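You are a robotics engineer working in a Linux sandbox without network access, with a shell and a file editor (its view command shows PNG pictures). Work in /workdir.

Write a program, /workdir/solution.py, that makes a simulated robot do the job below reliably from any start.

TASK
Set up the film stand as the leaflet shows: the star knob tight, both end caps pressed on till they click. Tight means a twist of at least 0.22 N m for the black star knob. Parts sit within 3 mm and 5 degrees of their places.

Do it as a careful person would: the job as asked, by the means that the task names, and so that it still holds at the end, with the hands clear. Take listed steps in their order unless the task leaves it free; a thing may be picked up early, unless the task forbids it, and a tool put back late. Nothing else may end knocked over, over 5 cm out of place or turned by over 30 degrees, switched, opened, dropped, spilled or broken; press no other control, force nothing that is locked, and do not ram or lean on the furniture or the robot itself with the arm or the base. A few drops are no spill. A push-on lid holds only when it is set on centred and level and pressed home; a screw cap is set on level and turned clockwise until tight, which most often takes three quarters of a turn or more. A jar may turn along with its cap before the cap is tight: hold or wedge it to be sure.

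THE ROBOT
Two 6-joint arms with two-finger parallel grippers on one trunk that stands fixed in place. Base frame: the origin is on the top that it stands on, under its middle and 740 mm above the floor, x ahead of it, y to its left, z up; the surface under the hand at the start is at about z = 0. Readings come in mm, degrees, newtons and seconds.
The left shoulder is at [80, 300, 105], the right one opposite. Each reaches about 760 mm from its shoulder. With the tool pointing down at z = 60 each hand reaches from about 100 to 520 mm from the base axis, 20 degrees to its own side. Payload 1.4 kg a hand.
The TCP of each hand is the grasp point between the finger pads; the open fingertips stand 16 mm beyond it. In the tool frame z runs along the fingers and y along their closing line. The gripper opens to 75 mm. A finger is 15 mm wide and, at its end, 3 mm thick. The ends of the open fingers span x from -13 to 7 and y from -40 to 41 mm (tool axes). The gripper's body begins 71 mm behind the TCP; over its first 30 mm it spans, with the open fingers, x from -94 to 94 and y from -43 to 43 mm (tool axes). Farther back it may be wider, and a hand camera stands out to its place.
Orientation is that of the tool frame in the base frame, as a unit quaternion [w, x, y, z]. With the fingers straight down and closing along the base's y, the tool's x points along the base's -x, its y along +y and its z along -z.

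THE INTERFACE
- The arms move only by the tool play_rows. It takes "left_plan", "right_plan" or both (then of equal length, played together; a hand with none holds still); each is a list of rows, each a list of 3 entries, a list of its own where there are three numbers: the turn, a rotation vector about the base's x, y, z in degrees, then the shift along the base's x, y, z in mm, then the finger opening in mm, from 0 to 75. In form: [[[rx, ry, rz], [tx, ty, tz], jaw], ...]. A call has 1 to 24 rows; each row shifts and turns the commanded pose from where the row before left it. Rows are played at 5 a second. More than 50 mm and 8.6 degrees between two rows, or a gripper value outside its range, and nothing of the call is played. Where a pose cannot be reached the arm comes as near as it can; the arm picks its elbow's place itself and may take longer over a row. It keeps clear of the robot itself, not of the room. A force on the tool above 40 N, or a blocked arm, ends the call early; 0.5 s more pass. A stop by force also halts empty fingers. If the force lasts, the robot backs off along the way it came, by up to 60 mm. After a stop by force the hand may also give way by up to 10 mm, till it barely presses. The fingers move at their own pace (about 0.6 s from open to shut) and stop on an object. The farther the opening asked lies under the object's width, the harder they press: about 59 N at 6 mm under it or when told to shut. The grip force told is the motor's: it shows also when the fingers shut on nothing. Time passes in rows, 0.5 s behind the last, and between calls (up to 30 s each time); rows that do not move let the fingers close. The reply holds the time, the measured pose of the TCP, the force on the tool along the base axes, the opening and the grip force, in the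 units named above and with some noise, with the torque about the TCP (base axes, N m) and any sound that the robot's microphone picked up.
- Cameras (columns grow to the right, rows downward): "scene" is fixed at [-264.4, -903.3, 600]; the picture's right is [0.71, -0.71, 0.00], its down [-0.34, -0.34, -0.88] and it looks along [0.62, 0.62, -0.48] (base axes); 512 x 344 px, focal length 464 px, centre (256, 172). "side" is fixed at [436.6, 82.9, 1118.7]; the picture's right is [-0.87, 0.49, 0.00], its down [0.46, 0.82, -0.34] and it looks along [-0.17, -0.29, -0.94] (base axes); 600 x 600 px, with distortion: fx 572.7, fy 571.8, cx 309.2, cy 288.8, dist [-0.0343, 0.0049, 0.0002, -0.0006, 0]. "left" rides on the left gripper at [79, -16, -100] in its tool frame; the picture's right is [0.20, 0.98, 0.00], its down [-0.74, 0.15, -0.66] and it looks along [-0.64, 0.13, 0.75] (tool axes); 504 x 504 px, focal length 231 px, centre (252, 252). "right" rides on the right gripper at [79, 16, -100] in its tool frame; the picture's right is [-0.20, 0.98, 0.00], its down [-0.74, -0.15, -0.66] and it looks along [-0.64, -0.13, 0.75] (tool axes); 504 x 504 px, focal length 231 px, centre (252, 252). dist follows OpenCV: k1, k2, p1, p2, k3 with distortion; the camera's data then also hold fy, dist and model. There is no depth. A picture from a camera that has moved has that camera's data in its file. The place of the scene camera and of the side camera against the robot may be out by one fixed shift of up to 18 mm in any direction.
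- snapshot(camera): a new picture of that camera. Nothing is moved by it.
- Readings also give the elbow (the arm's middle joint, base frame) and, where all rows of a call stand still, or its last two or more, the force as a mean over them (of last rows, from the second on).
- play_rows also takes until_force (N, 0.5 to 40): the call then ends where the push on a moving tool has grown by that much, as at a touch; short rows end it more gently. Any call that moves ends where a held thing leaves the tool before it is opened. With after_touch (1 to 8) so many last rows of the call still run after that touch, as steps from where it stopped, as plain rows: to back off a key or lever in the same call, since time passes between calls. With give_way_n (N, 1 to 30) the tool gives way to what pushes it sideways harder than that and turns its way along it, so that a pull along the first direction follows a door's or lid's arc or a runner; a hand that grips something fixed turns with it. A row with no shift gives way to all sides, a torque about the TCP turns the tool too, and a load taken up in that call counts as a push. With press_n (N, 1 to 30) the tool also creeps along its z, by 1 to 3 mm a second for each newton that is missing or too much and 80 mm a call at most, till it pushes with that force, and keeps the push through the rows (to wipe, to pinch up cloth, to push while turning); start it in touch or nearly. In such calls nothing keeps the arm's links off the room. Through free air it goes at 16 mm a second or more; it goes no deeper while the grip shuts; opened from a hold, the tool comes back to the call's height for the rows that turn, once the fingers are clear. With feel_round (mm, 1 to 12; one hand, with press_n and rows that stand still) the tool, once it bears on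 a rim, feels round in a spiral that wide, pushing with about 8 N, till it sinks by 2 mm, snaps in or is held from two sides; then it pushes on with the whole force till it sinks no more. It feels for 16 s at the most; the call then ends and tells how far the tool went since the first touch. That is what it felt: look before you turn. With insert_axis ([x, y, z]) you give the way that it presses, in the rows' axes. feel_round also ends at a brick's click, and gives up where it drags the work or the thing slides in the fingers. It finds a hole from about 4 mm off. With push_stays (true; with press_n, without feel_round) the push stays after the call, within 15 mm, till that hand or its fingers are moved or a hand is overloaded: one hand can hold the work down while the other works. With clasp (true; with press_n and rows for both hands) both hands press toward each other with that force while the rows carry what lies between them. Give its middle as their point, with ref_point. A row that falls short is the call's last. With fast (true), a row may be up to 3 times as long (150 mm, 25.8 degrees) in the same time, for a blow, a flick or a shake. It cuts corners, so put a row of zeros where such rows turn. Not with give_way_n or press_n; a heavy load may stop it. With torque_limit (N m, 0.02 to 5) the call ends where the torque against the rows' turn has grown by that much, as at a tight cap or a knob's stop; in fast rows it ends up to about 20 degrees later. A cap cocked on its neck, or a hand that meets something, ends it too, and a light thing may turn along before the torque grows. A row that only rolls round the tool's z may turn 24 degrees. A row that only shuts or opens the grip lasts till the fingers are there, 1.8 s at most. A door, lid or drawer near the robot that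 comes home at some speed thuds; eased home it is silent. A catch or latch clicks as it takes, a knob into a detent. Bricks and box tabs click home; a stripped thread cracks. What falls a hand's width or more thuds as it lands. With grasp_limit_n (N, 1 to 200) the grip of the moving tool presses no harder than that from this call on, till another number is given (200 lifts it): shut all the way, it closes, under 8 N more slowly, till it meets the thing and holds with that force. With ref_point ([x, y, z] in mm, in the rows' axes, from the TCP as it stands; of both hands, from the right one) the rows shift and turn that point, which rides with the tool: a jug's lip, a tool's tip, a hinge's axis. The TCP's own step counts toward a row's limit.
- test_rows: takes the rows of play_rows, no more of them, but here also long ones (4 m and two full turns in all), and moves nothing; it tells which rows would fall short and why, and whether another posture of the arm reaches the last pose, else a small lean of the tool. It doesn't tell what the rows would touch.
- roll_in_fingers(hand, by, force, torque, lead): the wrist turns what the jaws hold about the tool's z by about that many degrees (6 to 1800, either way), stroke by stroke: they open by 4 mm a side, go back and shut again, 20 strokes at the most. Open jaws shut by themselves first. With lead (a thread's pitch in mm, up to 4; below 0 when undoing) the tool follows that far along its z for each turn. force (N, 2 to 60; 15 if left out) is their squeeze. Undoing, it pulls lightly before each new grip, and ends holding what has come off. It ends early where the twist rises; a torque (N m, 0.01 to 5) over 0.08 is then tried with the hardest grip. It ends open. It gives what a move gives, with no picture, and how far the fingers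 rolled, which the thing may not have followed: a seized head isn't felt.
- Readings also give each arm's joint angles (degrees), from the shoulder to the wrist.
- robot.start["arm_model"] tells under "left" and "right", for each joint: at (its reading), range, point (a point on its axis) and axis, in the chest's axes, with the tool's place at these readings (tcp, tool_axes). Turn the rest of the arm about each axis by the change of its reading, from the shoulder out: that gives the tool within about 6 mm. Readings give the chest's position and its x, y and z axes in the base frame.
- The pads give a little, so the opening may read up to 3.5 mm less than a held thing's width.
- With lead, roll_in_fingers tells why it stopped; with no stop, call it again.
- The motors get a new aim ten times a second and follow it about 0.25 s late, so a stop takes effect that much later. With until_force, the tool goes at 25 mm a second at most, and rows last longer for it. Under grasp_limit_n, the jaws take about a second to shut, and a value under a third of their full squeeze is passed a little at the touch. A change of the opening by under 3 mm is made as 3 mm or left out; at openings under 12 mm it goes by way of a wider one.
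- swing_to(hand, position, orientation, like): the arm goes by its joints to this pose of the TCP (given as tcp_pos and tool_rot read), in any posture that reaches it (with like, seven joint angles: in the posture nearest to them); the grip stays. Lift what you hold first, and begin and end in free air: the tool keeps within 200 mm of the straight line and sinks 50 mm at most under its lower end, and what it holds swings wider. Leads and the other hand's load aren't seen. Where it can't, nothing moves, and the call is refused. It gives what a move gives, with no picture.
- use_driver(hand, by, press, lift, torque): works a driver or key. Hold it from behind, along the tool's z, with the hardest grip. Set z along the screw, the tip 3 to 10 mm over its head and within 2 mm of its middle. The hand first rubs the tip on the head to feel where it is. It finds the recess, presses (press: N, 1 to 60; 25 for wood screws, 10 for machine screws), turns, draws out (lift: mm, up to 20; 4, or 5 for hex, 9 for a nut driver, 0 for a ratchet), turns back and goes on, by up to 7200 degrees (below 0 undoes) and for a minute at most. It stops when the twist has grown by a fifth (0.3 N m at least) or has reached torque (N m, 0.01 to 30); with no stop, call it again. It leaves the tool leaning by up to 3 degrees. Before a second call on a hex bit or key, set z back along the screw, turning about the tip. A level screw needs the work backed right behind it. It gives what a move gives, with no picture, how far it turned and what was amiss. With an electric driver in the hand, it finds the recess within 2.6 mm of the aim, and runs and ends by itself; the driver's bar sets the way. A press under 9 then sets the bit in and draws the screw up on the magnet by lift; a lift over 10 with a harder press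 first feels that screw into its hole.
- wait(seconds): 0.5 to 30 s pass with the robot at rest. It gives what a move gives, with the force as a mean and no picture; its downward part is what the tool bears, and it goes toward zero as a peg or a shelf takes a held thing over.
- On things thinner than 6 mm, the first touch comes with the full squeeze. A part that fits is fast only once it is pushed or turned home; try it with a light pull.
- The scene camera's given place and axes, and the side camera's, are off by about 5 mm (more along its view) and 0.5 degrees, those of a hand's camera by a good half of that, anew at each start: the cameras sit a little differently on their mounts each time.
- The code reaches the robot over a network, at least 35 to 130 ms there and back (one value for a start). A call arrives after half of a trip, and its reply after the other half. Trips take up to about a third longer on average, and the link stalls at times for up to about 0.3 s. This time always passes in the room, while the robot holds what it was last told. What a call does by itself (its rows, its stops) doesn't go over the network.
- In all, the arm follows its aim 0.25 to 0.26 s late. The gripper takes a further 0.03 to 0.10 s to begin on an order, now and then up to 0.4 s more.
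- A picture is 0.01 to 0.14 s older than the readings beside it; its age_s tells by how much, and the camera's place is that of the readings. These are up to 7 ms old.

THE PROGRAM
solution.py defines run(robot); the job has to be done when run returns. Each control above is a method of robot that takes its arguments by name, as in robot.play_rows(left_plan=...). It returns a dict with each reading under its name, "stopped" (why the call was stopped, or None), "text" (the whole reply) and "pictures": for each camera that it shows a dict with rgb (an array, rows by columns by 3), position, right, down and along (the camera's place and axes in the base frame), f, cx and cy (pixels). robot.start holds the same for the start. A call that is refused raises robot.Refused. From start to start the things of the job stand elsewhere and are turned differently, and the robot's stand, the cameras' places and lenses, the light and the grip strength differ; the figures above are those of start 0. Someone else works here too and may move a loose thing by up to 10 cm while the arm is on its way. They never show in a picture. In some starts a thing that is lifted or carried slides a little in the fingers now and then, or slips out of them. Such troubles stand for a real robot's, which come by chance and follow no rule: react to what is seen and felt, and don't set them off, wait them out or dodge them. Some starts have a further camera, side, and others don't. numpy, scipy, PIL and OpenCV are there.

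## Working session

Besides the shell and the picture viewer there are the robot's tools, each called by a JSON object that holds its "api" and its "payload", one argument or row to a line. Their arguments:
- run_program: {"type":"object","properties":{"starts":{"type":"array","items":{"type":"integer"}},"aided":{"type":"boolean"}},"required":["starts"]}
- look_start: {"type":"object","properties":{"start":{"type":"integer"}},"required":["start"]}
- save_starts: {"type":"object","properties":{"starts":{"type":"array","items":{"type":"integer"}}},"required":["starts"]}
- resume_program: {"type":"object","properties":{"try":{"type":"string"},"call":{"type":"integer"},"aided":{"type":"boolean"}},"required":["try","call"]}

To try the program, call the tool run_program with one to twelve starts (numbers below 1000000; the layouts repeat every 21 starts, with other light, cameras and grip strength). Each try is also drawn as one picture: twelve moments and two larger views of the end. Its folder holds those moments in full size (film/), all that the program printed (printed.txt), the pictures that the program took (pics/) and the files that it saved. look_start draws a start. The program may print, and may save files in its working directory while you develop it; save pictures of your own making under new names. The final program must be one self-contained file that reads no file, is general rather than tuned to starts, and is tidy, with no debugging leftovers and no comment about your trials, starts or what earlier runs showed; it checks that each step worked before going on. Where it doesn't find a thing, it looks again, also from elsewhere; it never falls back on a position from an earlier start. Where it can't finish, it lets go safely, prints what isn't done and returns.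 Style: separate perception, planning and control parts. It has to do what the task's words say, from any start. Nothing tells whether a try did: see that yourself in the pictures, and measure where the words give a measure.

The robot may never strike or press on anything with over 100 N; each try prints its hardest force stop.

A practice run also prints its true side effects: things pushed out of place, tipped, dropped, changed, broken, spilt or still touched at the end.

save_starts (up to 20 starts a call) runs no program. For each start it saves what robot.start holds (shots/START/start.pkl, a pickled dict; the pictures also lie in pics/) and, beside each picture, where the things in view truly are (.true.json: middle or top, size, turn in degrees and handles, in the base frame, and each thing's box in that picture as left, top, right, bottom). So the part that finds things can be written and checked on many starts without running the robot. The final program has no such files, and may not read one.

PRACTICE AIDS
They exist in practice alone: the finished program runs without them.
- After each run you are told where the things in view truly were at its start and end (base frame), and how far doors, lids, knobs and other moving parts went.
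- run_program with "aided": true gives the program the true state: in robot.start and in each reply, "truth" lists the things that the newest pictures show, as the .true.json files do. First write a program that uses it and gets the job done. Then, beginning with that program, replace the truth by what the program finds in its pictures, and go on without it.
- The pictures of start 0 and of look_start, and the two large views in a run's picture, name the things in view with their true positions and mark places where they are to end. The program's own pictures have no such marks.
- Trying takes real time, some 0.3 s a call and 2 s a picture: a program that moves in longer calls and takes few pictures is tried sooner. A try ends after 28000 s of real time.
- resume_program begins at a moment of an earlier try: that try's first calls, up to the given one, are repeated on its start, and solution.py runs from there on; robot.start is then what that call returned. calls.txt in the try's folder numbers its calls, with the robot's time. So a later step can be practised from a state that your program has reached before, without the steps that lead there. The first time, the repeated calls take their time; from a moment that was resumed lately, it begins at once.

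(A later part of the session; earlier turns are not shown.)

```bash
cd /workdir; cat src/s1*.py src/s2*.py
```

```text
"""Sets up the film stand as its leaflet shows.

Units are millimetres, degrees, newtons and seconds; a pose is a 4 x 4 matrix.
The file has six parts: geometry, models, perception, planning, control and the task.
"""
import itertools
from dataclasses import dataclass, field, replace
from functools import cached_property, lru_cache

import cv2
import numpy as np
from scipy import ndimage
from scipy.cluster.vq import kmeans, vq
from scipy.linalg import block_diag
from scipy.spatial import ConvexHull
from scipy.spatial.transform import Rotation


# ======================================================================================
# Geometry and the arms' kinematics
# ======================================================================================

UP = np.array([0.0, 0.0, 1.0])


def vec(*values):
    return np.array(values, float)


def norm(v):
    return np.linalg.norm(v, axis=-1)


def wrap(angle, period=360.0):
    return (angle + period / 2) % period - period / 2


def heading(v):
    return np.degrees(np.arctan2(v[1], v[0]))


def direction(yaw):
    return vec(np.cos(np.radians(yaw)), np.sin(np.radians(yaw)), 0)


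def angle_between(a, b):
    return np.degrees(np.arccos(np.clip(a @ b / (norm(a) * norm(b)), -1, 1)))


def shift(x, y=None, z=None):
    pose = np.eye(4)
    pose[:3, 3] = x if y is None else (x, y, z)
    return pose


def turn(axis, angle):
    """A rotation about the x (0), y (1) or z (2) axis; many at once for many angles."""
    a = np.radians(angle)
    pose = np.zeros(np.shape(a) + (4, 4))
    i, j = (axis + 1) % 3, (axis + 2) % 3
    pose[..., axis, axis] = pose[..., 3, 3] = 1
    pose[..., i, i] = pose[..., j, j] = np.cos(a)
    pose[..., j, i] = np.sin(a)
    pose[..., i, j] = -np.sin(a)
    return pose


def inverse(pose):
    out = np.eye(4)
    out[:3, :3] = pose[:3, :3].T
    out[:3, 3] = -pose[:3, 3] @ pose[:3, :3]
    return out


def apply(pose, points):
    return points @ np.swapaxes(pose[..., :3, :3], -1, -2) + (
        pose[:3, 3] if pose.ndim == 2 else pose[..., None, :3, 3])


def nudge(pose, step):
    """Shifts a pose by step[:3] and turns it about its origin by the vector step[3:]."""
    out = pose.copy()
    out[:3, :3] = cv2.Rodrigues(np.radians(np.asarray(step[3:], float)))[0] @ pose[:3, :3]
    out[:3, 3] += step[:3]
    return out


def difference(pose, start):
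    """The step that nudges start onto pose."""
    spin = Rotation.from_matrix(pose[:3, :3] @ start[:3, :3].T).as_rotvec(degrees=True)
    return np.r_[pose[:3, 3] - start[:3, 3], spin]


def raised(pose, height):
    return shift(0, 0, height) @ pose


def turned(pose, axis, angles):
    """A pose turned clockwise by an angle, or by each of many, about the upright line through a point."""
    return shift(axis) @ turn(2, -angles) @ shift(-axis) @ pose


def spread(*sigmas):
    return np.diag(np.square(vec(*sigmas)))


HANDS = {"left": 1, "right": -1}
UPPER_ARM, FOREARM, WRIST = 264.0, vec(245, 0, 60), 74.0
TCP_FROM_WRIST = vec(44, 0, 166.4)
POINTING_DOWN = np.diag([-1.0, 1.0, -1.0, 1.0])
# The elbow is kept some degrees from its end: at full stretch the hand strays from where it is read.
JOINT_LIMITS = {
    "left": (vec(-173, -88, 31, -88, -88, -118), vec(148, 118, 175, 88, 88, 118)),
    "right": (vec(-148, -88, 31, -88, -88, -118), vec(173, 118, 175, 88, 88, 118)),
}
CAMERA_MOUNT = {
    "left": nudge(np.eye(4), (78.7, -16.4, -99.5, -34.35, -27.99, 74.68)),
    "right": nudge(np.eye(4), (78.7, 16.4, -99.5, -29.5, -36.27, 96.8)),
}


def arm_base(hand):
    return vec(60, 300 * HANDS[hand], 105)


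def bearing(hand, point):
    return heading(point - arm_base(hand))


def tool_pose(point, yaw, tilt):
    """The tool at a point, its closing line level, its fingers leaning by tilt toward yaw."""
    return shift(point) @ turn(2, yaw) @ turn(1, -tilt) @ POINTING_DOWN


def link_poses(hand, joints):
    """Poses of the upper arm, forearm, wrist and tool; the joints may be many sets."""
    q = np.moveaxis(np.asarray(joints, float), -1, 0)
    upper = shift(arm_base(hand)) @ turn(2, q[0]) @ shift(20, 0, 0) @ turn(1, q[1])
    fore = upper @ shift(0, 0, UPPER_ARM) @ turn(1, q[2] - 90)
    wrist = fore @ shift(FOREARM) @ turn(1, q[3] - 90) @ shift(0, 0, -WRIST)
    tool = wrist @ turn(0, q[4]) @ turn(2, q[5]) @ POINTING_DOWN @ shift(TCP_FROM_WRIST)
    return upper, fore, wrist, tool


def forward(hand, joints):
    return link_poses(hand, joints)[3]


def solve_joints(hand, poses):
    """The joints for one pose or many; NaN where the arm is too short."""
    rot = poses[..., :3, :3]
    wrist = poses[..., :3, 3] - rot @ TCP_FROM_WRIST - arm_base(hand)
    yaw = np.arctan2(wrist[..., 1], wrist[..., 0])
    m = turn(2, -np.degrees(yaw))[..., :3, :3] @ rot @ POINTING_DOWN[:3, :3]
    pitch = np.arctan2(m[..., 0, 2], m[..., 2, 2])
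    out = norm(wrist[..., :2]) - 20 + WRIST * np.sin(pitch)
    up = wrist[..., 2] + WRIST * np.cos(pitch)
    fore = norm(FOREARM)
    cosine = (out ** 2 + up ** 2 - UPPER_ARM ** 2 - fore ** 2) / (2 * UPPER_ARM * fore)
    bend = np.arccos(np.where(np.abs(cosine) < 1, cosine, np.nan))
    shoulder = np.arctan2(out, up) - np.arctan2(fore * np.sin(bend), UPPER_ARM + fore * np.cos(bend))
    elbow = bend + np.arctan2(FOREARM[2], FOREARM[0])
    return np.degrees(np.stack([
        yaw, shoulder, elbow, pitch + np.pi - shoulder - elbow,
        np.arcsin(np.clip(-m[..., 1, 2], -1, 1)), np.arctan2(m[..., 1, 0], m[..., 1, 1])], -1))


def within_limits(hand, joints, margin):
    """The joints, or NaN where one of them comes within the margin of its end."""
    low, high = JOINT_LIMITS[hand]
    return np.where(np.all((joints > low + margin) & (joints < high - margin), -1)[..., None], joints, np.nan)


# ======================================================================================
# Models: the shapes of the parts, the stand and the robot
# ======================================================================================

def along_line(a, b, spacing):
    """Rows of a point, and the stretch of line that it stands for, from a to b."""
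    count = max(1, round(norm(b - a) / spacing))
    return [(a + (b - a) * (k + 0.5) / count, (b - a) / count) for k in range(count)]


class Solid:
    """A convex body. An edge sample holds a point, a tangent and the normals on both sides."""

    def __init__(self, corners):
        corners = np.asarray(corners, float)
        hull = ConvexHull(corners)
        self.corners = corners[hull.vertices]
        self.planes = np.unique(hull.equations.round(5), axis=0)
        self.middle = (corners.min(0) + corners.max(0)) / 2
        self.radius = norm(corners - self.middle).max()
        normals, edges = hull.equations[:, :3], []
        for face, others in enumerate(hull.neighbors):
            for k, other in enumerate(others):
                if face < other and normals[face] @ normals[other] < 0.9999:
                    ends = corners[np.delete(hull.simplices[face], k)]
                    edges += [(*sample, normals[face], normals[other])
                              for sample in along_line(*ends, max(1.5, self.radius / 40))]
        self.edges = np.array(edges)

    def distance(self, points):
        return (points @ self.planes[:, :3].T + self.planes[:, 3]).max(-1)

    def entry(self, eye, rays, swell):
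        """At what multiple of each ray it enters the swollen body; infinity where it misses."""
        result = np.full(len(rays), np.inf)
        near = norm(np.cross(rays, self.middle - eye)) < (self.radius + 2 * abs(swell)) * norm(rays)
        if near.any():
            speed = rays[near] @ self.planes[:, :3].T + 1e-9
            reach = (swell - self.planes[:, 3] - self.planes[:, :3] @ eye) / speed
            enter = np.where(speed < 0, reach, 0).max(1)
            leave = np.where(speed > 0, reach, np.inf).min(1)
            result[near] = np.where(enter < leave, enter, np.inf)
        return result


def circle(radius, z, at=(0, 0), sides=40):
    a = np.linspace(0, 2 * np.pi, sides, endpoint=False)
    return np.c_[at[0] + radius * np.cos(a), at[1] + radius * np.sin(a), np.full(sides, z)]


def lathe(*profile, at=(0, 0), sides=40):
    """A convex turned body from (radius, height) pairs."""
    return Solid(np.vstack([circle(radius, z, at, sides) for radius, z in profile]))


def block(xs, ys, zs):
    return Solid(list(itertools.product(xs, ys, zs)))


def rim(radius, z, facing=1, at=(0, 0)):
    """Edge samples round a hole in a level face."""
    points = circle(radius, z, at, max(16, int(4 * radius)))
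    tangents = (np.roll(points, -1, 0) - np.roll(points, 1, 0)) / 2
    normals = np.tile(UP * facing, (len(points), 1))
    return np.stack([points, tangents, normals, normals], 1)


class Shape:
    """A thing made of convex bodies, with the rims of its holes. A smooth one shows no creases."""

    def __init__(self, *solids, rims=(), smooth=False):
        self.solids, self.smooth = solids, smooth
        self.edges = np.concatenate([solid.edges for solid in solids] + list(rims))
        self.corners = np.vstack([solid.corners for solid in solids])
        self.radius = norm(self.corners[:, :2]).max()

    def distance(self, points):
        return np.min([solid.distance(points) for solid in self.solids], 0)

    def entry(self, eye, rays, swell):
        return np.min([solid.entry(eye, rays, swell) for solid in self.solids], 0)

    @lru_cache(maxsize=None)
    def skin(self, spacing):
        """Points spread over the surface."""
        points = [self.corners, self.edges[:, 0]]
        for solid in self.solids:
            low, high = solid.corners.min(0), solid.corners.max(0)
            axes = [np.linspace(a, b, int((b - a) / spacing) + 2) for a, b in zip(low, high)]
            grid = np.stack(np.meshgrid(*axes), -1).reshape(-1, 3)
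            depths = grid @ solid.planes[:, :3].T + solid.planes[:, 3]
            depth, normal = depths.max(1), solid.planes[depths.argmax(1), :3]
            points.append((grid - normal * depth[:, None])[(depth < 0.1) & (depth > -spacing / 2)])
        points = np.vstack(points)
        points = points[self.distance(points) > -0.5]
        return points[np.unique(np.round(points / spacing), axis=0, return_index=True)[1]]


@dataclass(frozen=True, eq=False)
class Kind:
    """A sort of thing. Its frame lies in the middle of its foot, as it stands in the assembly.

    The shapes follow the edges that a camera sees, which lie a little inside the rounded corners.
    """
    name: str
    colour: str
    shape: Shape
    height: float
    width: float = 0.0  # across its y, where it is held
    tips: tuple = ()  # how far above its foot the fingertips are in the usual grip and in a high one
    pinches: tuple = ()  # how far above its foot it can be pinched for turning it over
    rests: tuple = ((0, 0),)  # angles from upright at which it can lie, and from which it still tips back there
    symmetry: float = 0.0  # it looks the same after a turn by this; 0 stands for any turn
    two_ended: bool = False
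    count: int = 1

    @property
    def opening(self):
        return min(75.0, self.width + 17.0)

    def resting(self, angle):
        """Its pose on the table with its middle over the origin and its axis leaning by an angle toward x."""
        pose = turn(1, angle) @ turn(2, self.symmetry / 2 * (45 < angle < 135)) @ shift(0, 0, -self.height / 2)
        inset = self.shape.corners[:, 2].min() * abs(pose[2, 2])
        return raised(pose, inset - apply(pose, self.shape.corners)[:, 2].min())


def drum(radius, height, hole, bevel):
    return Shape(lathe((radius, bevel), (radius, height - bevel)),
                 rims=[rim(hole, height - bevel), rim(hole, bevel, -1)])


def plug(flange_up):
    def level(z):
        return 30 - z if flange_up else z
    return Shape(lathe((27, level(0.4)), (27, level(9.5))),
                 lathe((18.6, level(9.5)), (18.6, level(18.6)), (15.5, level(30))),
                 rims=[rim(5.9, level(30), 1 - 2 * flange_up), rim(5.6, level(0.4), 2 * flange_up - 1)])


def star_knob():
    profile = ((7.7, 8), (8, 8.3), (8, 22.2), (7.4, 23.5), (6.2, 24))
    lobes = [lathe(*profile, at=direction(yaw) * 16, sides=16) for yaw in range(0, 360, 60)]
    return Shape(lathe((13, 0), (13, 24), sides=24), *lobes, rims=[rim(5.3, 24), rim(5.3, 0, -1)], smooth=True)


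def film_roll():
    return Shape(lathe((27.6, 4.6), (27.6, 55.4)), lathe((21.8, 0), (21.8, 60)), rims=[rim(19, 60), rim(19, 0, -1)])


def tie_bar():
    return Shape(block((-42, 42), (-12, 12), (0.2, 9.8)),
                 rims=[rim(4.5, z, facing, (x, 0)) for x in (-30.1, 30.1) for z, facing in ((9.8, 1), (0.2, -1))])


def end_cap():
    return Shape(lathe((7.5, 0), (8, 0.5), (8, 14.5), (6.8, 15.5), (5, 16)), rims=[rim(4, 0, -1)], smooth=True)


def roller_holder():
    return Shape(block((-60, 60), (-30, 30), (0.5, 11.5)),
                 *(lathe((3.5, 11.5), (3.5, 40), at=(x, 0), sides=12) for x in (-30, 30)))


CORK = Kind("cork brake disc", "brown", drum(30, 10, 5.5, 0.3), height=10, width=60, tips=(2.5, 4.5),
            pinches=(5,), rests=((0, 50), (90, 90)), two_ended=True)
RED_PLUG = Kind("red core plug", "red", plug(flange_up=False), height=30, width=54, tips=(2.5, 20),
                pinches=(5, 23), rests=((0, 50), (119, 128), (180, 180)))
FILM_ROLL = Kind("black film roll", "dusky", film_roll(), height=60, width=56, tips=(24, 36),
                 pinches=(30, 42), rests=((0, 20), (90, 90)), two_ended=True)
YELLOW_PLUG = Kind("yellow core plug", "yellow", plug(flange_up=True), height=30, width=54, tips=(18, 21),
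                   pinches=(25, 7), rests=((0, 24), (61, 98), (180, 180)))
RING = Kind("steel pressure ring", "pale", drum(16, 10, 6.2, 0.2), height=10, width=32, tips=(2.5, 4.5),
            pinches=(5,), rests=((0, 45), (90, 90)), two_ended=True)
KNOB = Kind("black star knob", "black", star_knob(), height=24, width=42, tips=(8, 13),
            pinches=(14,), rests=((0, 24), (90, 104), (180, 180)), symmetry=60)
ROLLER = Kind("white guide roller", "pale", drum(11, 75, 4.5, 0.4), height=75, width=22, tips=(42, 58),
              pinches=(60, 45), rests=((0, 4), (90, 90)), two_ended=True, count=2)
TIE_BAR = Kind("tie bar", "pale", tie_bar(), height=10, width=24, tips=(2.5, 4.5),
               pinches=(6,), rests=((0, 30),), symmetry=180, two_ended=True)
CAP = Kind("green end cap", "green", end_cap(), height=16, width=16, tips=(4, 8),
           pinches=(8,), rests=((0, 24), (90, 115), (180, 180)), count=2)
HOLDER = Kind("roller holder", "brown", roller_holder(), height=40, symmetry=180)
LOOSE_KINDS = (HOLDER, RED_PLUG, YELLOW_PLUG, CORK, FILM_ROLL, KNOB, CAP, ROLLER, TIE_BAR, RING)

SPINDLE, PINS = vec(0, 55, 126), (vec(-20, -30, 108), vec(20, -75, 108))
STAND = Kind("film stand", "blue", Shape(block((-60, 60), (-115, 115), (0.7, 11)), *(
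    lathe((radius, 11), (radius, top[2] - 1.1), (radius - 1.1, top[2]), at=top, sides=24)
    for top, radius in ((SPINDLE, 4.7), (PINS[0], 3.85), (PINS[1], 3.85)))), height=126, symmetry=360)


@dataclass(frozen=True, eq=False)
class Step:
    """A step of the leaflet: what goes over which post, the height at which its foot ends up,
    and how far it may slide down by itself where the gripper has no room to follow."""
    kind: Kind
    post: np.ndarray
    height: float
    slide: float = 0.0

    @property
    def depth(self):
        return self.post[2] - self.height

    @property
    def pose(self):
        """The part's place in the stand's frame."""
        return shift(*self.post[:2], self.height) @ turn(2, heading(PINS[1] - PINS[0]))


STEPS = (
    Step(CORK, SPINDLE, 12, slide=60), Step(RED_PLUG, SPINDLE, 22, slide=50), Step(FILM_ROLL, SPINDLE, 32, slide=10),
    Step(YELLOW_PLUG, SPINDLE, 72, slide=10), Step(RING, SPINDLE, 102), Step(KNOB, SPINDLE, 112),
    Step(ROLLER, PINS[0], 12, slide=20), Step(ROLLER, PINS[1], 12, slide=20),
    Step(TIE_BAR, (PINS[0] + PINS[1]) / 2, 87), Step(CAP, PINS[0], 98), Step(CAP, PINS[1], 98))


def prism(half_length, *section):
    return Solid([(x, y, z) for x in (-half_length, half_length) for y, z in section])


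LEAFLET = Kind("leaflet", "paper", Shape(prism(210, (-96, 3), (-93, 1.5), (46, 263.5), (43, 265))),
               height=265, symmetry=360)
LEAFLET_BULK = Shape(prism(210, (-97, 0), (-97, 4), (42, 266), (48, 266), (97, 0)))

FINGER_SECTIONS = ((16, -4.4, 2.7), (-11, -29.3, 7.5), (-24, -41.2, 12.9), (-42, -60, 20.6), (-51, -94, 24.5),
                   (-70, -94, 24.5))


def finger_solids(jaw, sections):
    """Both fingers between cross-sections, each given as its z, its farthest x and its thickness."""
    return [Solid([(x, side * (jaw / 2 + w), z) for z, far, thick in pair for x in (far, 6) for w in (0, thick)])
            for side in (1, -1) for pair in zip(sections, sections[1:])]


@lru_cache(maxsize=None)
def fingers(jaw):
    """The slender ends of the fingers in the tool's frame."""
    return Shape(*finger_solids(jaw, FINGER_SECTIONS[:3]), smooth=True)


@lru_cache(maxsize=None)
def palm(jaw):
    """The rest of the gripper in the tool's frame."""
    return Shape(*finger_solids(jaw, FINGER_SECTIONS[2:]), block((-94, 4), (-45, 45), (-100, -64)))


@lru_cache(maxsize=None)
def hand_camera(hand):
    """The camera and its stick in the tool's frame."""
    lens = CAMERA_MOUNT[hand]
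    body = apply(lens, np.array(list(itertools.product((-16, 16), (-16, 16), (-28, -1)))))
    stick = [(x, y + dy, z + dz) for x, y, z in ((-20, 0, -125), lens[:3, 3] - lens[:3, 2] * 18)
             for dy in (-7, 7) for dz in (-7, 7)]
    return Shape(Solid(body), Solid(stick))


ARM_BALLS = (
    ((0, 0, 0, 52), (0, 0, 65, 42), (0, 0, 130, 42), (0, 0, 195, 45), (0, 0, 264, 60)),
    ((40, 0, 55, 55), (100, 0, 60, 36), (150, 0, 60, 35), (200, 0, 60, 35), (245, 0, 60, 42)),
    ((0, 0, 35, 40), (0, 0, 0, 40), (60, 0, 0, 42)),
    ((-44, 0, -140, 38), (-44, 0, -110, 38)))

ROBOT_POLE = Shape(
    lathe((51, 0), (51, 42), sides=16), lathe((46, 42), (46, 56), (31, 100), sides=12),
    Solid(np.vstack([circle(23, 95, at=(4, 0), sides=8), circle(28, 700, at=(-235, 0), sides=8)])))
ROBOT_FEET = Shape(
    *(block((22, 98), (y - 102, y + 102), (0, 4)) for y in (-300, 300)),
    *(lathe((36, 0), (48, 60), (48, 140), at=(60, y), sides=12) for y in (-300, 300)), *ROBOT_POLE.solids)


@dataclass(eq=False)
class Thing:
    """A thing of the job and where it is believed to be."""
    kind: Kind
    pose: np.ndarray
    quality: float = 0.0
    fitted: bool = False
    stay: bool = False  # it may stay where it is till its turn comes
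    askew: bool = False  # it leans or hangs on something instead of lying in one of its rests

    @property
    def place(self):
        return self.pose[:3, 3]

    @property
    def middle(self):
        return apply(self.pose, UP * self.kind.height / 2)

    @property
    def bottom(self):
        return apply(self.pose, self.kind.shape.corners)[:, 2].min()

    @property
    def angle(self):
        """How far it is from upright."""
        angle = angle_between(self.pose[:3, 2], UP)
        return min(angle, 180 - angle) if self.kind.two_ended else angle

    @property
    def ends(self):
        """The poses in which it looks as it does, apart from turns about its axis."""
        return [self.pose] + [self.pose @ shift(0, 0, self.kind.height) @ turn(0, 180)] * self.kind.two_ended

    @property
    def inside(self):
        """Some points a little under its surface."""
        skin = self.kind.shape.skin(6)
        return 0.75 * apply(self.pose, skin[::len(skin) // 60 | 1]) + 0.25 * self.middle

    def play(self, across, up, yaw):
        """The covariance of its pose if its middle and its heading are in doubt by so much."""
        lever, lean = np.eye(6), 2 + yaw / 2 if self.askew else 0.1
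        lever[:3, 3:] = np.radians(np.cross(np.eye(3), self.place - self.middle).T)
        shows_yaw = self.kind.symmetry or abs(self.pose[2, 2]) < 0.99
        return lever @ spread(across, across, up + 2 * self.askew, lean, lean, yaw if shows_yaw else 0.1) @ lever.T

    def overlaps(self, other):
        """Whether the two would fill much of the same room."""
        return any((a.kind.shape.distance(apply(inverse(a.pose), b.inside)) < 0).mean() > 0.15
                   for a, b in ((self, other), (other, self)))
```

```bash
cd /workdir; cat src/s3*.py 
```

```text
# ======================================================================================
# Perception: fitting shapes to pictures
# ======================================================================================

def sample(image, pixels, method=cv2.INTER_LINEAR):
    """The image's values at a two-dimensional array of pixel positions."""
    return cv2.remap(image, pixels.astype(np.float32), None, method, borderMode=cv2.BORDER_REPLICATE)


class Picture:
    """A hand camera's picture with its edges and colours, and how the arm stood for it."""

    def __init__(self, hand, data, joints, jaw):
        self.hand, self.joints, self.jaw = hand, joints, jaw
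        self.rgb = np.asarray(data["rgb"])
        self.focal, self.centre = data["f"], vec(data["cx"], data["cy"]) - 0.5
        self.size = vec(*self.rgb.shape[1::-1])
        self.masks = {}

    @cached_property
    def slopes(self):
        """Gradients of brightness and of two colour differences, against the local brightness."""
        mix = np.float32([[0.3, 0.5, 0.2], [-0.8, 1.6, -0.8], [0.7, 0, -0.7]])
        image = cv2.GaussianBlur(cv2.transform(self.rgb.astype(np.float32), mix), (0, 0), 0.6)
        level = cv2.GaussianBlur(image[..., 0], (0, 0), 6)[..., None] + 40
        return [cv2.Scharr(image, -1, dx, 1 - dx) / (32 * level) for dx in (1, 0)]

    @cached_property
    def edge_field(self):
        """Edge strength from 0 to 1 as a vector that turns twice as fast as the edge."""
        gx, gy = self.slopes
        doubled = np.dstack([(gx * gx - gy * gy).sum(2), 2 * (gx * gy).sum(2)])
        return doubled / (norm(doubled)[..., None] + 0.035 ** 2)

    @cached_property
    def tones(self):
        """Logarithmic brightness, greenness and warmth."""
        mix = np.float32([[0.3, 0.5, 0.2], [-0.5, 1, -0.5], [0.5, 0, -0.5]])
        return cv2.transform(np.log(cv2.GaussianBlur(self.rgb.astype(np.float32), (0, 0), 0.8) + 4), mix)

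    def pixels(self, points):
        """Where points given in the camera's axes appear."""
        return points[..., :2] / np.maximum(points[..., 2:], 1) * self.focal + self.centre

    def rays(self, pixels):
        flat = (pixels - self.centre) / self.focal
        return np.concatenate([flat, np.ones_like(flat[..., :1])], -1)

    def inside(self, pixels, border=3):
        return np.all((pixels > border) & (pixels < self.size - 1 - border), -1)

    def nearest_edges(self, pixels, normals, reach):
        """How far along each normal the best edge lies, and how clear it is from 0 to 1."""
        steps = np.arange(-reach - 1, reach + 1.01, 0.5)
        line = pixels[:, None] + normals[:, None] * steps[:, None]
        gx, gy = (sample(slope, line, cv2.INTER_CUBIC) for slope in self.slopes)
        nx, ny = normals.T[:, :, None, None]
        across, lengthwise = norm(gx * nx + gy * ny), norm(gx * ny - gy * nx)
        before, here, after = across[:, :-2], across[:, 1:-1], across[:, 2:]
        power = np.maximum(here ** 2 - 3 * lengthwise[:, 1:-1] ** 2, 0)
        clear = (here >= before) * (here >= after) * power / (power + 0.02 ** 2)
        best = (clear * here ** 0.5 * np.exp(-(steps[1:-1] / reach) ** 2)).argmax(1)
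        a, b, c, clear = (v[np.arange(len(best)), best] for v in (before, here, after, clear))
        return steps[best + 1] + 0.25 * np.clip((c - a) / (2 * b - a - c + 1e-9), -1, 1), clear


@dataclass
class View:
    """A picture with its camera's place, the colour masks for it and what may hide things in it."""
    picture: Picture
    camera: np.ndarray
    table_tone: np.ndarray
    screens: list = field(default_factory=list)

    def mask(self, colour):
        masks = self.picture.masks
        if colour not in masks:
            masks[colour] = colour_mask(self.picture, self.table_tone, colour)
        return masks[colour]

    def pixels(self, points):
        return self.picture.pixels(apply(inverse(self.camera), points))

    def ground(self, pixels, height):
        """Where the rays through pixels come down to a height."""
        rays = self.picture.rays(pixels) @ self.camera[:3, :3].T
        drop = (height - self.camera[2, 3]) / np.minimum(rays[..., 2:], -0.02)
        return self.camera[:3, 3] + rays * drop

    def open_to(self, points):
        """Which points lie in the picture and are hidden by none of the screens."""
        eye = self.camera[:3, 3]
        shown = self.picture.inside(self.pixels(points))
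        for shape, pose, swell in self.screens:
            if shown.any():
                shown[shown] = shape.entry(
                    apply(inverse(pose), eye), (points[shown] - eye) @ pose[:3, :3], swell) > 1
        return shown


class Outline:
    """The edges of a shape as a view would show them, and how they move when it is nudged."""

    def __init__(self, view, shape, pose, most=160):
        eye = apply(inverse(pose), view.camera[:3, 3])
        edges = shape.edges
        facing = np.einsum("nij,nj->ni", edges[:, 2:], eye - edges[:, 0]) > 0
        bend = (edges[:, 2] * edges[:, 3]).sum(1)
        border = facing[:, 0] != facing[:, 1]
        keep = border | (facing.all(1) & ((bend < 0.6) | (bend > 0.99999)))
        edges, border = edges[keep], border[keep]
        rays = edges[:, 0] - eye
        length = norm(np.cross(rays, edges[:, 1])) / norm(rays) ** 2 * view.picture.focal
        count = np.cumsum(length) // max(2.0, length.sum() / (1.5 * most))
        keep = np.diff(count, prepend=-1) > 0
        edges, border, rays = edges[keep], border[keep], rays[keep]
        entry = shape.entry(eye, rays, -0.25)
        points, outer = apply(pose, edges[:, 0]), border & np.isinf(entry)
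        shown = entry > 1
        if shape.smooth:
            shown &= outer | np.all(edges[:, 2] == edges[:, 3], 1)
        keep = shown & view.open_to(points)
        self.share, self.outer = keep.sum() / max(1, shown.sum()), outer[keep]
        edges, rays, points = edges[keep], rays[keep], points[keep]
        normals = np.cross(rays, edges[:, 1])
        normals *= np.where((normals * edges[:, 2:].sum(1)).sum(1) < 0, -1, 1)[:, None]
        normals = (normals @ pose[:3, :3].T @ view.camera[:3, :3])[:, :2]
        self.normals = normals / (norm(normals)[:, None] + 1e-9)
        self.points, self.pixels = points, view.pixels(points)
        arms = points - pose[:3, 3]
        moves = [np.broadcast_to(axis, arms.shape) for axis in np.eye(3)]
        moves += [np.radians(np.cross(axis, arms)) for axis in np.eye(3)]
        self.motion = np.stack([view.pixels(points + move * 0.01) - self.pixels for move in moves], -1) * 100

    def scores(self, view, steps, colour, blur):
        """How well edges and colour agree with the outline after each of the steps."""
        pixels = self.pixels + np.einsum("nik,sk->sni", self.motion, steps)
        low = np.maximum(pixels.min((0, 1)) - 8, 0).astype(int).clip(0, view.picture.size.astype(int) - 4)
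        high = np.maximum(pixels.max((0, 1)) + 9, low + 4).astype(int)

        def soften(image):
            return cv2.GaussianBlur(image[low[1]:high[1], low[0]:high[0]], (0, 0), blur)

        nx, ny = self.normals.T
        doubled = sample(soften(view.picture.edge_field), pixels - low)
        score = doubled[..., 0] * (nx * nx - ny * ny) + doubled[..., 1] * 2 * nx * ny
        if colour and self.outer.any():
            mask, step = soften(view.mask(colour)), self.normals * (1.5 + blur / 2)
            score += self.outer * (sample(mask, pixels - low - step) - 0.7 * sample(mask, pixels - low + step))
        return score.mean(1)


@dataclass
class Fit:
    """A shape's pose in one view.

    Support is the share of its outline that the picture confirms, tint the share that has its colour.
    The colour tells things apart from afar; under the hand, shade and reflections may drown it.
    """
    pose: np.ndarray
    cov: np.ndarray
    support: float = 0.0
    tint: float = 0.0
    share: float = 0.0
    count: int = 0

    @property
    def quality(self):
        return self.support * min(1.0, self.tint / 0.6)


def search_pose(view, shape, colour, pose, cov):
    """Draws poses from the prior and narrows in on those that match the picture best."""
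    random = np.random.default_rng(0)
    weights, step, scatter = np.linalg.inv(cov), np.zeros(6), cov
    for _ in range(6):
        outline = Outline(view, shape, nudge(pose, step), most=70)
        if len(outline.pixels) < 8:
            break
        wander = np.sqrt(np.einsum("nik,kl,nil->n", outline.motion, scatter, outline.motion).mean())
        if wander < 0.9:
            break
        trials = random.standard_normal((900 if wander > 5 else 300, 6)) @ np.linalg.cholesky(scatter).T * 1.4
        trials[0] = 0
        scores = outline.scores(view, trials, colour, np.clip(wander / 4, 0.7, 3))
        scores -= 0.006 * np.einsum("si,ij,sj->s", trials + step, weights, trials + step)
        best = trials[np.argsort(-scores)[:12]]
        scatter = 0.5 * np.cov(best.T) + 0.12 * scatter
        step = step + best[0]
    return step


def fit_pose(view, shape, colour, pose, cov, search=True):
    """The most likely pose of a shape, given a prior pose, its covariance and the view."""
    step = np.r_[search_pose(view, shape, colour, pose, cov) if search else np.zeros(6), 0]
    prior = block_diag(np.linalg.inv(cov), 1 / 0.15 ** 2)
    for reach in (2.5, 2.0, 1.5, 1.5):
        outline = Outline(view, shape, nudge(pose, step[:6]))
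        if len(outline.pixels) < 8:
            return Fit(pose, cov)
        offsets, clear = view.picture.nearest_edges(outline.pixels, outline.normals, reach)
        slopes = np.c_[np.einsum("ni,nik->nk", outline.normals, outline.motion), outline.outer]
        offsets, change = offsets - step[6] * outline.outer, np.zeros(7)
        for scale in (reach / 2, reach / 3, reach / 4):
            weights = clear / (1 + ((offsets - slopes @ change) / scale) ** 2) ** 2 / 0.4 ** 2
            information = slopes.T @ (slopes * weights[:, None]) + prior
            change = np.linalg.solve(information, slopes.T @ (weights * offsets) - prior @ step)
        step += change
    agreed = (np.abs(offsets - slopes @ change) < 0.8) & (clear > 0.35)
    tint = 1.0
    if colour and outline.outer.any():
        tint = sample(view.mask(colour), (outline.pixels - 2 * outline.normals)[None, outline.outer]).mean()
    return Fit(nudge(pose, step[:6]), np.linalg.inv(information)[:6, :6],
               agreed.mean(), float(tint), outline.share, len(agreed))


def colour_mask(picture, table_tone, colour):
    """Marks the pixels of a colour, judged against the table's tone so that the light drops out."""
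    level, green, warm = np.moveaxis(picture.tones - np.float32([0, *table_tone]), -1, 0)
    like_table = (np.abs(green) < 0.05) & (np.abs(warm) < 0.09)
    light = level - np.percentile(level[like_table] if like_table.sum() > 2000 else level, 70)
    tests = {
        "table": lambda: like_table & (light > -1.0),
        "blue": lambda: (warm < -0.2) & (green < 0.15),
        "red": lambda: (green < -0.24) & (warm > 0.07),
        "yellow": lambda: (warm > 0.3) & (green > 0.08) & (green > warm - 0.33),
        "brown": lambda: (warm > 0.15) & (green < warm - 0.19) & (green > -0.22) & (green < 0.12),
        "green": lambda: (green > 0.2) & (warm < 0.15) & (light > -1.8),
        "black": lambda: light < -0.85,
        "dusky": lambda: (light < -0.6) & (np.abs(green) < 0.16) & (warm > -0.1) & (warm < 0.3),
        "paper": lambda: (green < -0.06) & (green > -0.25) & (np.abs(warm) < 0.25) & (light > -0.3),
        "pale": lambda: (green < -0.04) & (green > -0.25) & (warm > -0.25) & (warm < 0.12) & (light > -0.9),
    }
    return tests[colour]().astype(np.float32)
```

```bash
cd /workdir; cat src/s4*.py 
```

```text
# ======================================================================================
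# Perception: calibration and the state of the table
# ======================================================================================

class Calibration:
    """A Kalman filter over the errors of both arms and the poses of some things.

    An arm's errors are six joint offsets, a nudge of the whole arm and a nudge of its camera. The whole arm is
    nudged about where the tool is in the home posture, and the joint offsets do not shift the tool there.
    """

    HOME = vec(0, 25, 72, 83, 0, 0)
    USUAL_ERRORS = vec(0, 1.1, -0.6, 1, 0, 0, 0, 0, 0, 0, -1.1, 0, 0, 0, 0, 0, 0, 0)
    ARM_ERRORS = spread(0.8, 0.4, 0.7, 2.5, 1.7, 2, 2, 2.5, 2.5, 0.25, 0.25, 0.1, 2.3, 2.3, 2.3, 0.25, 0.25, 0.25)
    PICTURE_ERRORS = spread(0.06, 0.08, *[0.06] * 4, 0.1, 0.1, 0.1, 0, 0, 0, 0.1, 0.1, 0.1, 0.03, 0.03, 0.03)
    SHAPE_ERRORS = spread(0.2, 0.2, 0.2, 0.15, 0.15, 0.15)

    def __init__(self):
        self.errors = {hand: self.USUAL_ERRORS.copy() for hand in HANDS}
        self.things = []
        self.cov = block_diag(self.ARM_ERRORS, self.ARM_ERRORS)

    def offset(self, hand, errors):
        read, true = forward(hand, [self.HOME, self.HOME + errors[:6]])[:, :3, 3]
        return nudge(shift(read), errors[6:12]) @ shift(-true)

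    def links(self, hand, joints, extra=0):
        """Where the arm's links truly are at these readings. The upper arm stays on its base."""
        errors = self.errors[hand] + extra
        offset, (upper, *others) = self.offset(hand, errors), link_poses(hand, joints + errors[:6])
        return [upper] + [offset @ link for link in others]

    def tool(self, hand, joints):
        return self.links(hand, joints)[3]

    def joints(self, hand, poses, margin=2.0):
        """The readings at which the tool truly has these poses; NaN where out of reach."""
        errors = self.errors[hand]
        joints = solve_joints(hand, inverse(self.offset(hand, errors)) @ poses) - errors[:6]
        return within_limits(hand, joints, margin)

    def camera(self, picture, extra=0):
        mount = nudge(CAMERA_MOUNT[picture.hand], (self.errors[picture.hand] + extra)[12:])
        return self.links(picture.hand, picture.joints, extra)[3] @ mount

    def span(self, owner):
        if owner in HANDS:
            return slice(0, 18) if owner == "left" else slice(18, 36)
        first = 36 + 6 * self.things.index(owner)
        return slice(first, first + 6)

    def track(self, thing, cov):
        """Starts to follow a thing from its present pose: the stand for good, a part in place of the last."""
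        self.things = self.things[:1] + [thing]
        size = self.span(thing).start
        self.cov = block_diag(self.cov[:size, :size], cov)

    def slopes(self, picture, pose):
        """How a pose seems to move in a picture with each of the arm's errors."""
        camera = self.camera(picture)
        return np.array([difference(camera @ inverse(self.camera(picture, step)) @ pose, pose)
                         for step in np.eye(18) * 0.01]).T * 100

    def doubt(self, picture, pose, thing=None, in_hand=False):
        """How a pose as seen in a picture depends on the filter's state, and its covariance."""
        slopes = self.slopes(picture, pose)
        if in_hand:
            slopes[:, :12] = 0
        rows = np.zeros((6, len(self.cov)))
        rows[:, self.span(picture.hand)] = slopes
        if thing:
            rows[:, self.span(thing)] = np.eye(6)
        return rows, rows @ self.cov @ rows.T + slopes @ self.PICTURE_ERRORS @ slopes.T + self.SHAPE_ERRORS

    def learn(self, rows, cov, pose, fit):
        """Takes in a fit that was made from the prior (pose, cov), unless it is far-fetched."""
        step, weights = difference(fit.pose, pose), np.linalg.inv(cov)
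        if step @ weights @ step > 40:
            return False
        gain = self.cov @ rows.T @ weights
        change = gain @ step
        self.cov = self.cov - gain @ (cov - fit.cov) @ gain.T
        for hand in HANDS:
            self.errors[hand] += change[self.span(hand)]
        for thing in self.things:
            thing.pose = nudge(thing.pose, change[self.span(thing)])
        return True


def table_tone(pictures):
    """The table's greenness and warmth in a camera: the commonest tone among the pale greens."""
    tones = np.vstack([picture.tones[:220:4, ::4].reshape(-1, 3) for picture in pictures])
    tones = tones[(tones[:, 0] > np.log(70)) & (tones[:, 1] > 0.1) & (tones[:, 1] < 0.25), 1:]
    tone = np.median(tones, 0) if len(tones) else vec(0.155, 0.02)
    for _ in range(3):
        near = tones[np.all(np.abs(tones - tone) < (0.03, 0.06), 1)]
        tone = np.median(near, 0) if len(near) else tone
    return tone


class Scene:
    """What is known of the table: the stand, the leaflet, the wall, the parts and the free room."""

    def __init__(self):
        self.calibration = Calibration()
        self.tones = {}
        self.stand = self.leaflet = self.wall = None
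        self.things, self.traces, self.phantoms = [], [], []

    def solids(self, without=(), also=()):
        """The convex bodies of all that stands on the table, each with its pose."""
        shapes = [(ROBOT_FEET, np.eye(4)), (LEAFLET_BULK, self.leaflet.pose)]
        shapes += [(t.kind.shape, t.pose) for t in (self.stand, *self.things, *also) if t not in without]
        return [(solid, pose) for shape, pose in shapes for solid in shape.solids]

    def view(self, picture, without=(), held=()):
        """A picture with all that may hide things in it; held things come as (kind, pose in the tool)."""
        tool, jaw = self.calibration.tool(picture.hand, picture.joints), round(picture.jaw)
        screens = [(fingers(jaw), tool, 1.2), (palm(jaw), tool, 2.0), (ROBOT_FEET, np.eye(4), 0.0)]
        screens += [(kind.shape, tool @ pose, 1.5) for kind, pose in held]
        if self.leaflet and self.leaflet not in without:
            screens.append((LEAFLET_BULK, self.leaflet.pose, 2.0))
        screens += [(thing.kind.shape, thing.pose, 1.0) for thing in [self.stand] + self.things
                    if thing and thing not in without]
        return View(picture, self.calibration.camera(picture), self.tones[picture.hand], screens)

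    def calibrate_on_fingers(self, picture):
        tool, jaw = self.calibration.tool(picture.hand, picture.joints), round(picture.jaw, 1)
        view = View(picture, self.calibration.camera(picture), self.tones[picture.hand], [(palm(round(jaw)), tool, 2.0)])
        rows, cov = self.calibration.doubt(picture, tool, in_hand=True)
        fit = fit_pose(view, fingers(jaw), "black", tool, cov)
        return fit.support > 0.5 and self.calibration.learn(rows, cov, tool, fit)

    def observe(self, picture, thing, held=()):
        """Refines a tracked thing and the calibration by a picture. Gives the fit if it is sound."""
        view = self.view(picture, without=[thing], held=held)
        if view.open_to(thing.inside).mean() < 0.1:
            return None
        rows, cov = self.calibration.doubt(picture, thing.pose, thing)
        fit = fit_pose(view, thing.kind.shape, thing.kind.colour, thing.pose, cov)
        if fit.support < 0.55 or fit.count < 25:
            return None
        seen = inverse(view.camera) @ fit.pose
        if not self.calibration.learn(rows, cov, thing.pose, fit):
            return None
        fit.pose = self.calibration.camera(picture) @ seen
        return fit

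    def check(self, picture, thing, cov, height=0):
        """Fits a thing near its believed pose, or a height above it; None if too little of it can be seen."""
        view, pose = self.view(picture, without=[thing]), raised(thing.pose, height)
        fit = fit_pose(view, thing.kind.shape, thing.kind.colour, pose, cov + self.calibration.doubt(picture, pose)[1])
        return fit if fit.count >= 20 and fit.share > 0.3 else None

    def see_on_post(self, picture, thing, depth):
        """The sound fits of a thing at its seat and at the top of its post, which is `depth` higher."""
        play = spread(0.6, 0.6, 4, 0.3, 0.3, 25 if thing.kind is KNOB else 0.5)
        fits = [self.check(picture, thing, play, height) for height in (0, depth)]
        return [fit for fit in fits if fit and fit.support > 0.55]

    def review(self, picture, but=None):
        """Corrects the places of the loose things near the camera, and forgets those that are gone."""
        for thing in [t for t in self.things if not t.fitted and t is not but]:
            if self.range_to(picture, thing.middle) > 330:
                continue
            fit = self.check(picture, thing, thing.play(3, 0.7, 3))
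            if fit and fit.share > 0.7 and fit.support > 0.65 and fit.quality > 0.3:
                thing.pose = fit.pose
                self.settle(thing)
            elif fit and fit.share > 0.7 and fit.support < 0.45 and fit.tint < 0.12:
                self.lose(thing, thing.place)

    def lose(self, thing, where):
        """Notes that a thing's place is no longer known, and where to look for it first."""
        self.things = [other for other in self.things if other is not thing]
        self.traces.append(where)

    def see_load(self, picture, kind, pose):
        """Finds a held thing near its believed pose in the tool, or farther off if it has slid."""
        view, tool = self.view(picture), self.calibration.tool(picture.hand, picture.joints)
        axes = block_diag(tool[:3, :3], tool[:3, :3])
        doubt = self.calibration.doubt(picture, tool @ pose, in_hand=True)[1]
        firm = spread(1.5, 0.3, 1.5, 0.4, 1.5, 0.4)
        loose = spread(5, 0.5, 5, 1, 8, 6 if kind.symmetry else 1)
        fits = [fit_pose(view, kind.shape, kind.colour, tool @ pose, axes @ firm @ axes.T + doubt)]
        fits += [fit_pose(view, kind.shape, kind.colour, raised(tool @ pose, -slide), axes @ loose @ axes.T + doubt)
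                 for slide in np.arange(0, 0.6 * kind.height, 12)]
        fit = max(fits, key=lambda fit: fit.support + 0.1 * (fit is fits[0]))
        return fit if fit.support > 0.5 else None

    def sight(self, picture, points, without=()):
        """How well a picture shows each point, from 0 to 1."""
        view = self.view(picture, without)
        return view.open_to(points) * np.minimum(1, (280 / norm(points - view.camera[:3, 3])) ** 2)

    def find_stand(self, pictures):
        """Tries each patch of blue as the stand, and calibrates both arms on the best."""
        best = Fit(None, None)
        for picture in pictures:
            view = self.view(picture)
            count, labels = cv2.connectedComponents(cv2.erode(view.mask("blue"), None).astype(np.uint8))
            for label in np.flatnonzero(np.bincount(labels.ravel())[1:] > 1200) + 1:
                points = view.ground(np.argwhere(labels == label)[::5, ::-1].astype(float), 11)
                middle, sides, yaw = cv2.minAreaRect(points[:, :2].astype(np.float32))
                if not (90 < min(sides) < 170 and 170 < max(sides) < 290 and norm(vec(*middle)) < 750):
                    continue
                for half_turn in (0, 180):
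                    pose = shift(*middle, 0) @ turn(2, yaw + half_turn + 90 * (sides[0] > sides[1]))
                    cov = self.calibration.doubt(picture, pose)[1] + spread(8, 8, 1, 0.1, 0.1, 3)
                    fit = fit_pose(view, STAND.shape, "blue", pose, cov)
                    if fit.quality * fit.share > best.quality * best.share:
                        best, best_picture = fit, picture
        if best.quality * best.share < 0.45:
            return False
        self.stand = Thing(STAND, shift(*best.pose[:2, 3], 0) @ turn(2, heading(best.pose[:, 0])))
        self.calibration.track(self.stand, spread(15, 15, 0.2, 0.05, 0.05, 3))
        for picture in sorted(pictures, key=lambda p: (p is not best_picture, self.range_to(p, self.stand.place))):
            if self.view(picture, [self.stand]).open_to(apply(self.stand.pose, STAND.shape.corners[:8])).mean() > 0.45:
                self.observe(picture, self.stand)
        return True

    def range_to(self, picture, point):
        return norm(self.calibration.camera(picture)[:3, 3] - point)

    def find_leaflet(self, pictures):
        """The leaflet stands behind the stand; its paper must fill the board in all pictures."""
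        views = [self.view(picture) for picture in pictures]
        spans = np.linspace(-0.98, 0.98, 12), np.linspace(0.02, 0.98, 9)
        board = np.array([(210 * u, -96 + 139 * v, 265 * v) for u in spans[0] for v in spans[1]])
        fringe = np.array([(u, -96 + 139 * v, 265 * v) for u in (-228, 228) for v in spans[1]]
                          + [(210 * u, y, z) for u in spans[0] for y, z in ((-112, 0), (52, 280))])

        def agreement(poses):
            total = 0
            for view in views:
                paper = cv2.morphologyEx(view.mask("paper"), cv2.MORPH_CLOSE, np.ones((9, 9)))[:260] * 2 - 1
                paper = cv2.copyMakeBorder(paper[1:, 1:], 1, 1, 1, 1, cv2.BORDER_CONSTANT)
                total = total + sample(paper, view.pixels(apply(poses, board))).mean(1)
                total = total - 0.5 * sample(np.maximum(paper, 0), view.pixels(apply(poses, fringe))).mean(1)
            return total

        pose, random = self.stand.pose @ shift(260, 0, 0) @ turn(2, -90), np.random.default_rng(0)
        for scatter in (60, 25, 10, 4):
            poses = np.array([nudge(pose, step * scatter * vec(1, 1, 0, 0, 0, 0.15))
                              for step in random.standard_normal((500, 6))] + [pose])
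            pose = poses[agreement(poses).argmax()]
        fits = [fit_pose(view, LEAFLET.shape, "paper", pose, spread(6, 6, 1, 0.3, 0.3, 1.5)) for view in views]
        fits = [fit for fit in fits if fit.quality > 0.35 and fit.share > 0.4]
        step = np.median([difference(fit.pose, pose) for fit in fits] or np.zeros((1, 6)), 0)
        self.leaflet = Thing(LEAFLET, nudge(pose, step * vec(1, 1, 0, 0, 0, 1)))

    def near_table(self, points):
        """Within the arms' reach and this side of the wall."""
        reach = np.min([norm((points - arm_base(hand))[..., :2]) for hand in HANDS], 0)
        return (reach < 780) & (points[..., 0] > -120) & (self.wall_distance(points) > 10)

    def wall_distance(self, points):
        return self.wall - points @ self.stand.pose[:3, 0]

    def floor_height(self, thing):
        """The height of what is under a thing's middle."""
        eye = vec(*thing.middle[:2], max(thing.bottom, 6) + 9)
        drops = [solid.entry(apply(inverse(pose), eye), -pose[2:3, :3], 0.6)[0] for solid, pose in self.solids([thing])]
        return eye[2] - min([eye[2]] + [drop for drop in drops if drop > 0])

    def clearance(self, thing):
        """How far a thing is from the nearest other one."""
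        skin = apply(thing.pose, thing.kind.shape.skin(4))
        return min(solid.distance(apply(inverse(pose), skin)).min() for solid, pose in self.solids([thing]))

    def settle(self, thing):
        """Sets a thing's pose to the nearest in which it can rest, unless it leans or hangs on something."""
        pose = max(thing.ends, key=lambda end: end[2, 2])
        angle = min((rest for rest, _ in thing.kind.rests), key=lambda rest: abs(rest - thing.angle))
        floor, rest = self.floor_height(thing), thing.kind.resting(angle)
        thing.askew = (abs(angle - thing.angle) > 5 or thing.bottom > floor + 12) and self.clearance(thing) < 6
        if not thing.askew:
            axis = 2 if angle % 180 else 0
            pose = shift(*thing.middle[:2], floor) @ turn(2, heading(pose[:, axis]) - heading(rest[:, axis])) @ rest
        thing.pose = pose

    def patches(self, view, kind):
        """The pixels of each patch of a kind's colour that is not yet accounted for."""
        pixels = np.argwhere(cv2.morphologyEx(view.mask(kind.colour), cv2.MORPH_OPEN, np.ones((2, 2)))[::2, ::2])
        pixels = pixels[:, ::-1] * 2.0
        points = view.ground(pixels, kind.height * 0.6)
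        near = (norm(points - view.camera[:3, 3]) < 700) & self.near_table(points)
        pixels, points = pixels[near], points[near]
        keep = (self.view(view.picture, [self.stand]).open_to(points)
                & view.open_to(view.ground(pixels, 0.3 * kind.height + 13)))
        marks = np.zeros(view.picture.rgb[::2, ::2].shape[:2], np.uint8)
        marks[tuple(pixels[keep, ::-1].astype(int).T // 2)] = 1
        count, labels = cv2.connectedComponents(marks)
        patches = [np.argwhere(labels == label)[:, ::-1] * 2.0 for label in range(1, count)]
        return [patch for patch in patches if len(patch) >= 4]

    def lay(self, view, kind, patch, angle):
        """A thing that rests at an angle from upright where a patch is seen, lengthwise along the patch."""
        rest, floor = kind.resting(angle), 0
        for _ in range(2):
            points = view.ground(patch, floor + 1.15 * Thing(kind, rest).middle[2])[:, :2]
            yaw = heading(np.linalg.svd(points - points.mean(0), full_matrices=False)[2][0])
            thing = Thing(kind, shift(*points.mean(0), floor) @ turn(2, yaw) @ rest)
            floor = self.floor_height(thing)
        return thing

    def guesses(self, view, kind, patch, angle, leaning):
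        """Things at an angle from upright that might show as a patch, or as a part of it if it is too big."""
        whole = self.lay(view, kind, patch, angle)
        outline = view.pixels(apply(whole.pose, kind.shape.corners)).astype(np.float32)
        ratio = 4 * len(patch) / max(1.0, cv2.contourArea(cv2.convexHull(outline)))
        if not 0.25 < ratio < 8:
            return
        starts = patch[np.linspace(0, len(patch) - 1, round(ratio) if ratio > 1.7 else 1).astype(int)]
        groups = vq(patch, kmeans(patch, starts)[0])[0]
        for group in np.unique(groups):
            thing = self.lay(view, kind, patch[groups == group], angle)
            for yaw in range(0, 180 if kind.two_ended else 360, 45) if angle % 180 else [0]:
                yield Thing(kind, turned(thing.pose, thing.middle, yaw))
                if leaning and self.clearance(thing) < 12:
                    yield Thing(kind, turned(thing.pose, thing.middle, yaw), askew=True)

    def confirm(self, guess, views):
        """Follows a guess through the views, nearest first. Gives the thing, rated by its best views."""
        thing, kind, marks, weights = replace(guess), guess.kind, [0.0], [600.0 ** -2 / 4]
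        cov = thing.play(3, 2, 4)
        for view in sorted(views, key=lambda v: norm(v.camera[:3, 3] - guess.place)):
            if len(marks) > 5 or view.open_to(thing.inside).mean() < 0.6:
                continue
            blur = self.calibration.doubt(view.picture, thing.pose)[1] * 0.3 + spread(1, 1, 0.5, 0.1, 0.1, 0.3)
            fit = fit_pose(view, kind.shape, kind.colour, thing.pose, cov + blur)
            marks.append(fit.quality)
            weights.append(norm(view.camera[:3, 3] - guess.place) ** -2)
            if fit.quality > 0.5:
                gain = cov @ np.linalg.inv(cov + blur)
                thing.pose = nudge(thing.pose, gain @ difference(fit.pose, thing.pose))
                cov = cov - gain @ (cov + blur - fit.cov) @ gain.T
        if thing.askew:
            afloat = 3 + abs(self.clearance(thing)) + max(0, -thing.bottom)
        else:
            afloat = abs(thing.bottom - self.floor_height(thing))
        refuted = sum(other.kind is kind and norm(other.middle - thing.middle) < 30 for other in self.phantoms)
        thing.quality = np.average(marks, weights=weights) - 0.012 * afloat - 0.1 * refuted
        return thing

    def candidates(self, kind, fresh, views, fallen):
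        found = []
        for view, (angle, _) in itertools.product(fresh, kind.rests if fallen else kind.rests[:1]):
            for patch in self.patches(view, kind):
                for guess in self.guesses(view, kind, patch, angle, fallen):
                    if not fallen and any(norm(t.middle - guess.middle) < 15 and t.quality > 0.65 for t in found):
                        continue
                    doubt = 4 + 0.2 * max(kind.shape.radius, kind.height / 2)
                    fit = fit_pose(view, kind.shape, kind.colour, guess.pose, guess.play(doubt, 2.5, 20))
                    if fit.quality > 0.5 and fit.share > 0.5 and not any(
                            norm(difference(t.pose, fit.pose)) < 4 for t in found):
                        found.append(self.confirm(replace(guess, pose=fit.pose), views))
        return found

    def loose(self):
        """The parts that are still to be fitted."""
        return [thing for thing in self.things if not thing.fitted and thing.kind is not HOLDER]

    def missing(self):
        return [kind for kind in LOOSE_KINDS if sum(t.kind is kind for t in self.things) < kind.count]

    def find_parts(self, fresh, pictures=None, fallen=True):
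        """Looks in the fresh pictures for all that is missing, and confirms it in all the pictures. Gives the finds.

        What is found first hides its pixels from a second round.
        """
        pictures, known = pictures or fresh, len(self.things)
        for least in (0.62, 0.5):
            views, before = [self.view(picture) for picture in pictures], len(self.things)
            if least > 0.5 or before > known:
                found = [thing for kind in self.missing()
                         for thing in self.candidates(kind, views[-len(fresh):], views, fallen)]
            for thing in sorted(found, key=lambda t: -t.quality):
                if thing.quality < least or thing.kind not in self.missing() or any(map(thing.overlaps, self.things)):
                    continue
                if any(other.kind.colour == thing.kind.colour for other in self.things[before:]):
                    thing = self.confirm(thing, [self.view(picture) for picture in pictures])
                if thing.quality > least:
                    self.things.append(thing)
            for thing in self.things[known:]:
                self.settle(thing)
        return self.things[known:]

    def map_table(self, pictures):
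        """Notes where bare table is seen, and from that how far off the wall is."""
        self.cells = np.stack(np.meshgrid(np.arange(-150, 950, 5.0), np.arange(-900, 900, 5.0), [0.0],
                                          indexing="ij"), -1)[:, :, 0]
        self.bare = np.zeros(self.cells.shape[:2], bool)
        for picture in pictures:
            view = self.view(picture)
            seen = sample(cv2.erode(view.mask("table"), None), view.pixels(self.cells)) > 0.9
            seen &= (norm(self.cells - view.camera[:3, 3]) < 800) & picture.inside(view.pixels(self.cells))
            self.bare |= seen
        patches = ndimage.label(ndimage.binary_opening(self.bare, iterations=2))[0]
        main = patches == np.bincount(patches[patches > 0]).argmax()
        self.wall = np.percentile(self.cells[main] @ self.stand.pose[:3, 0], 99.8)
```

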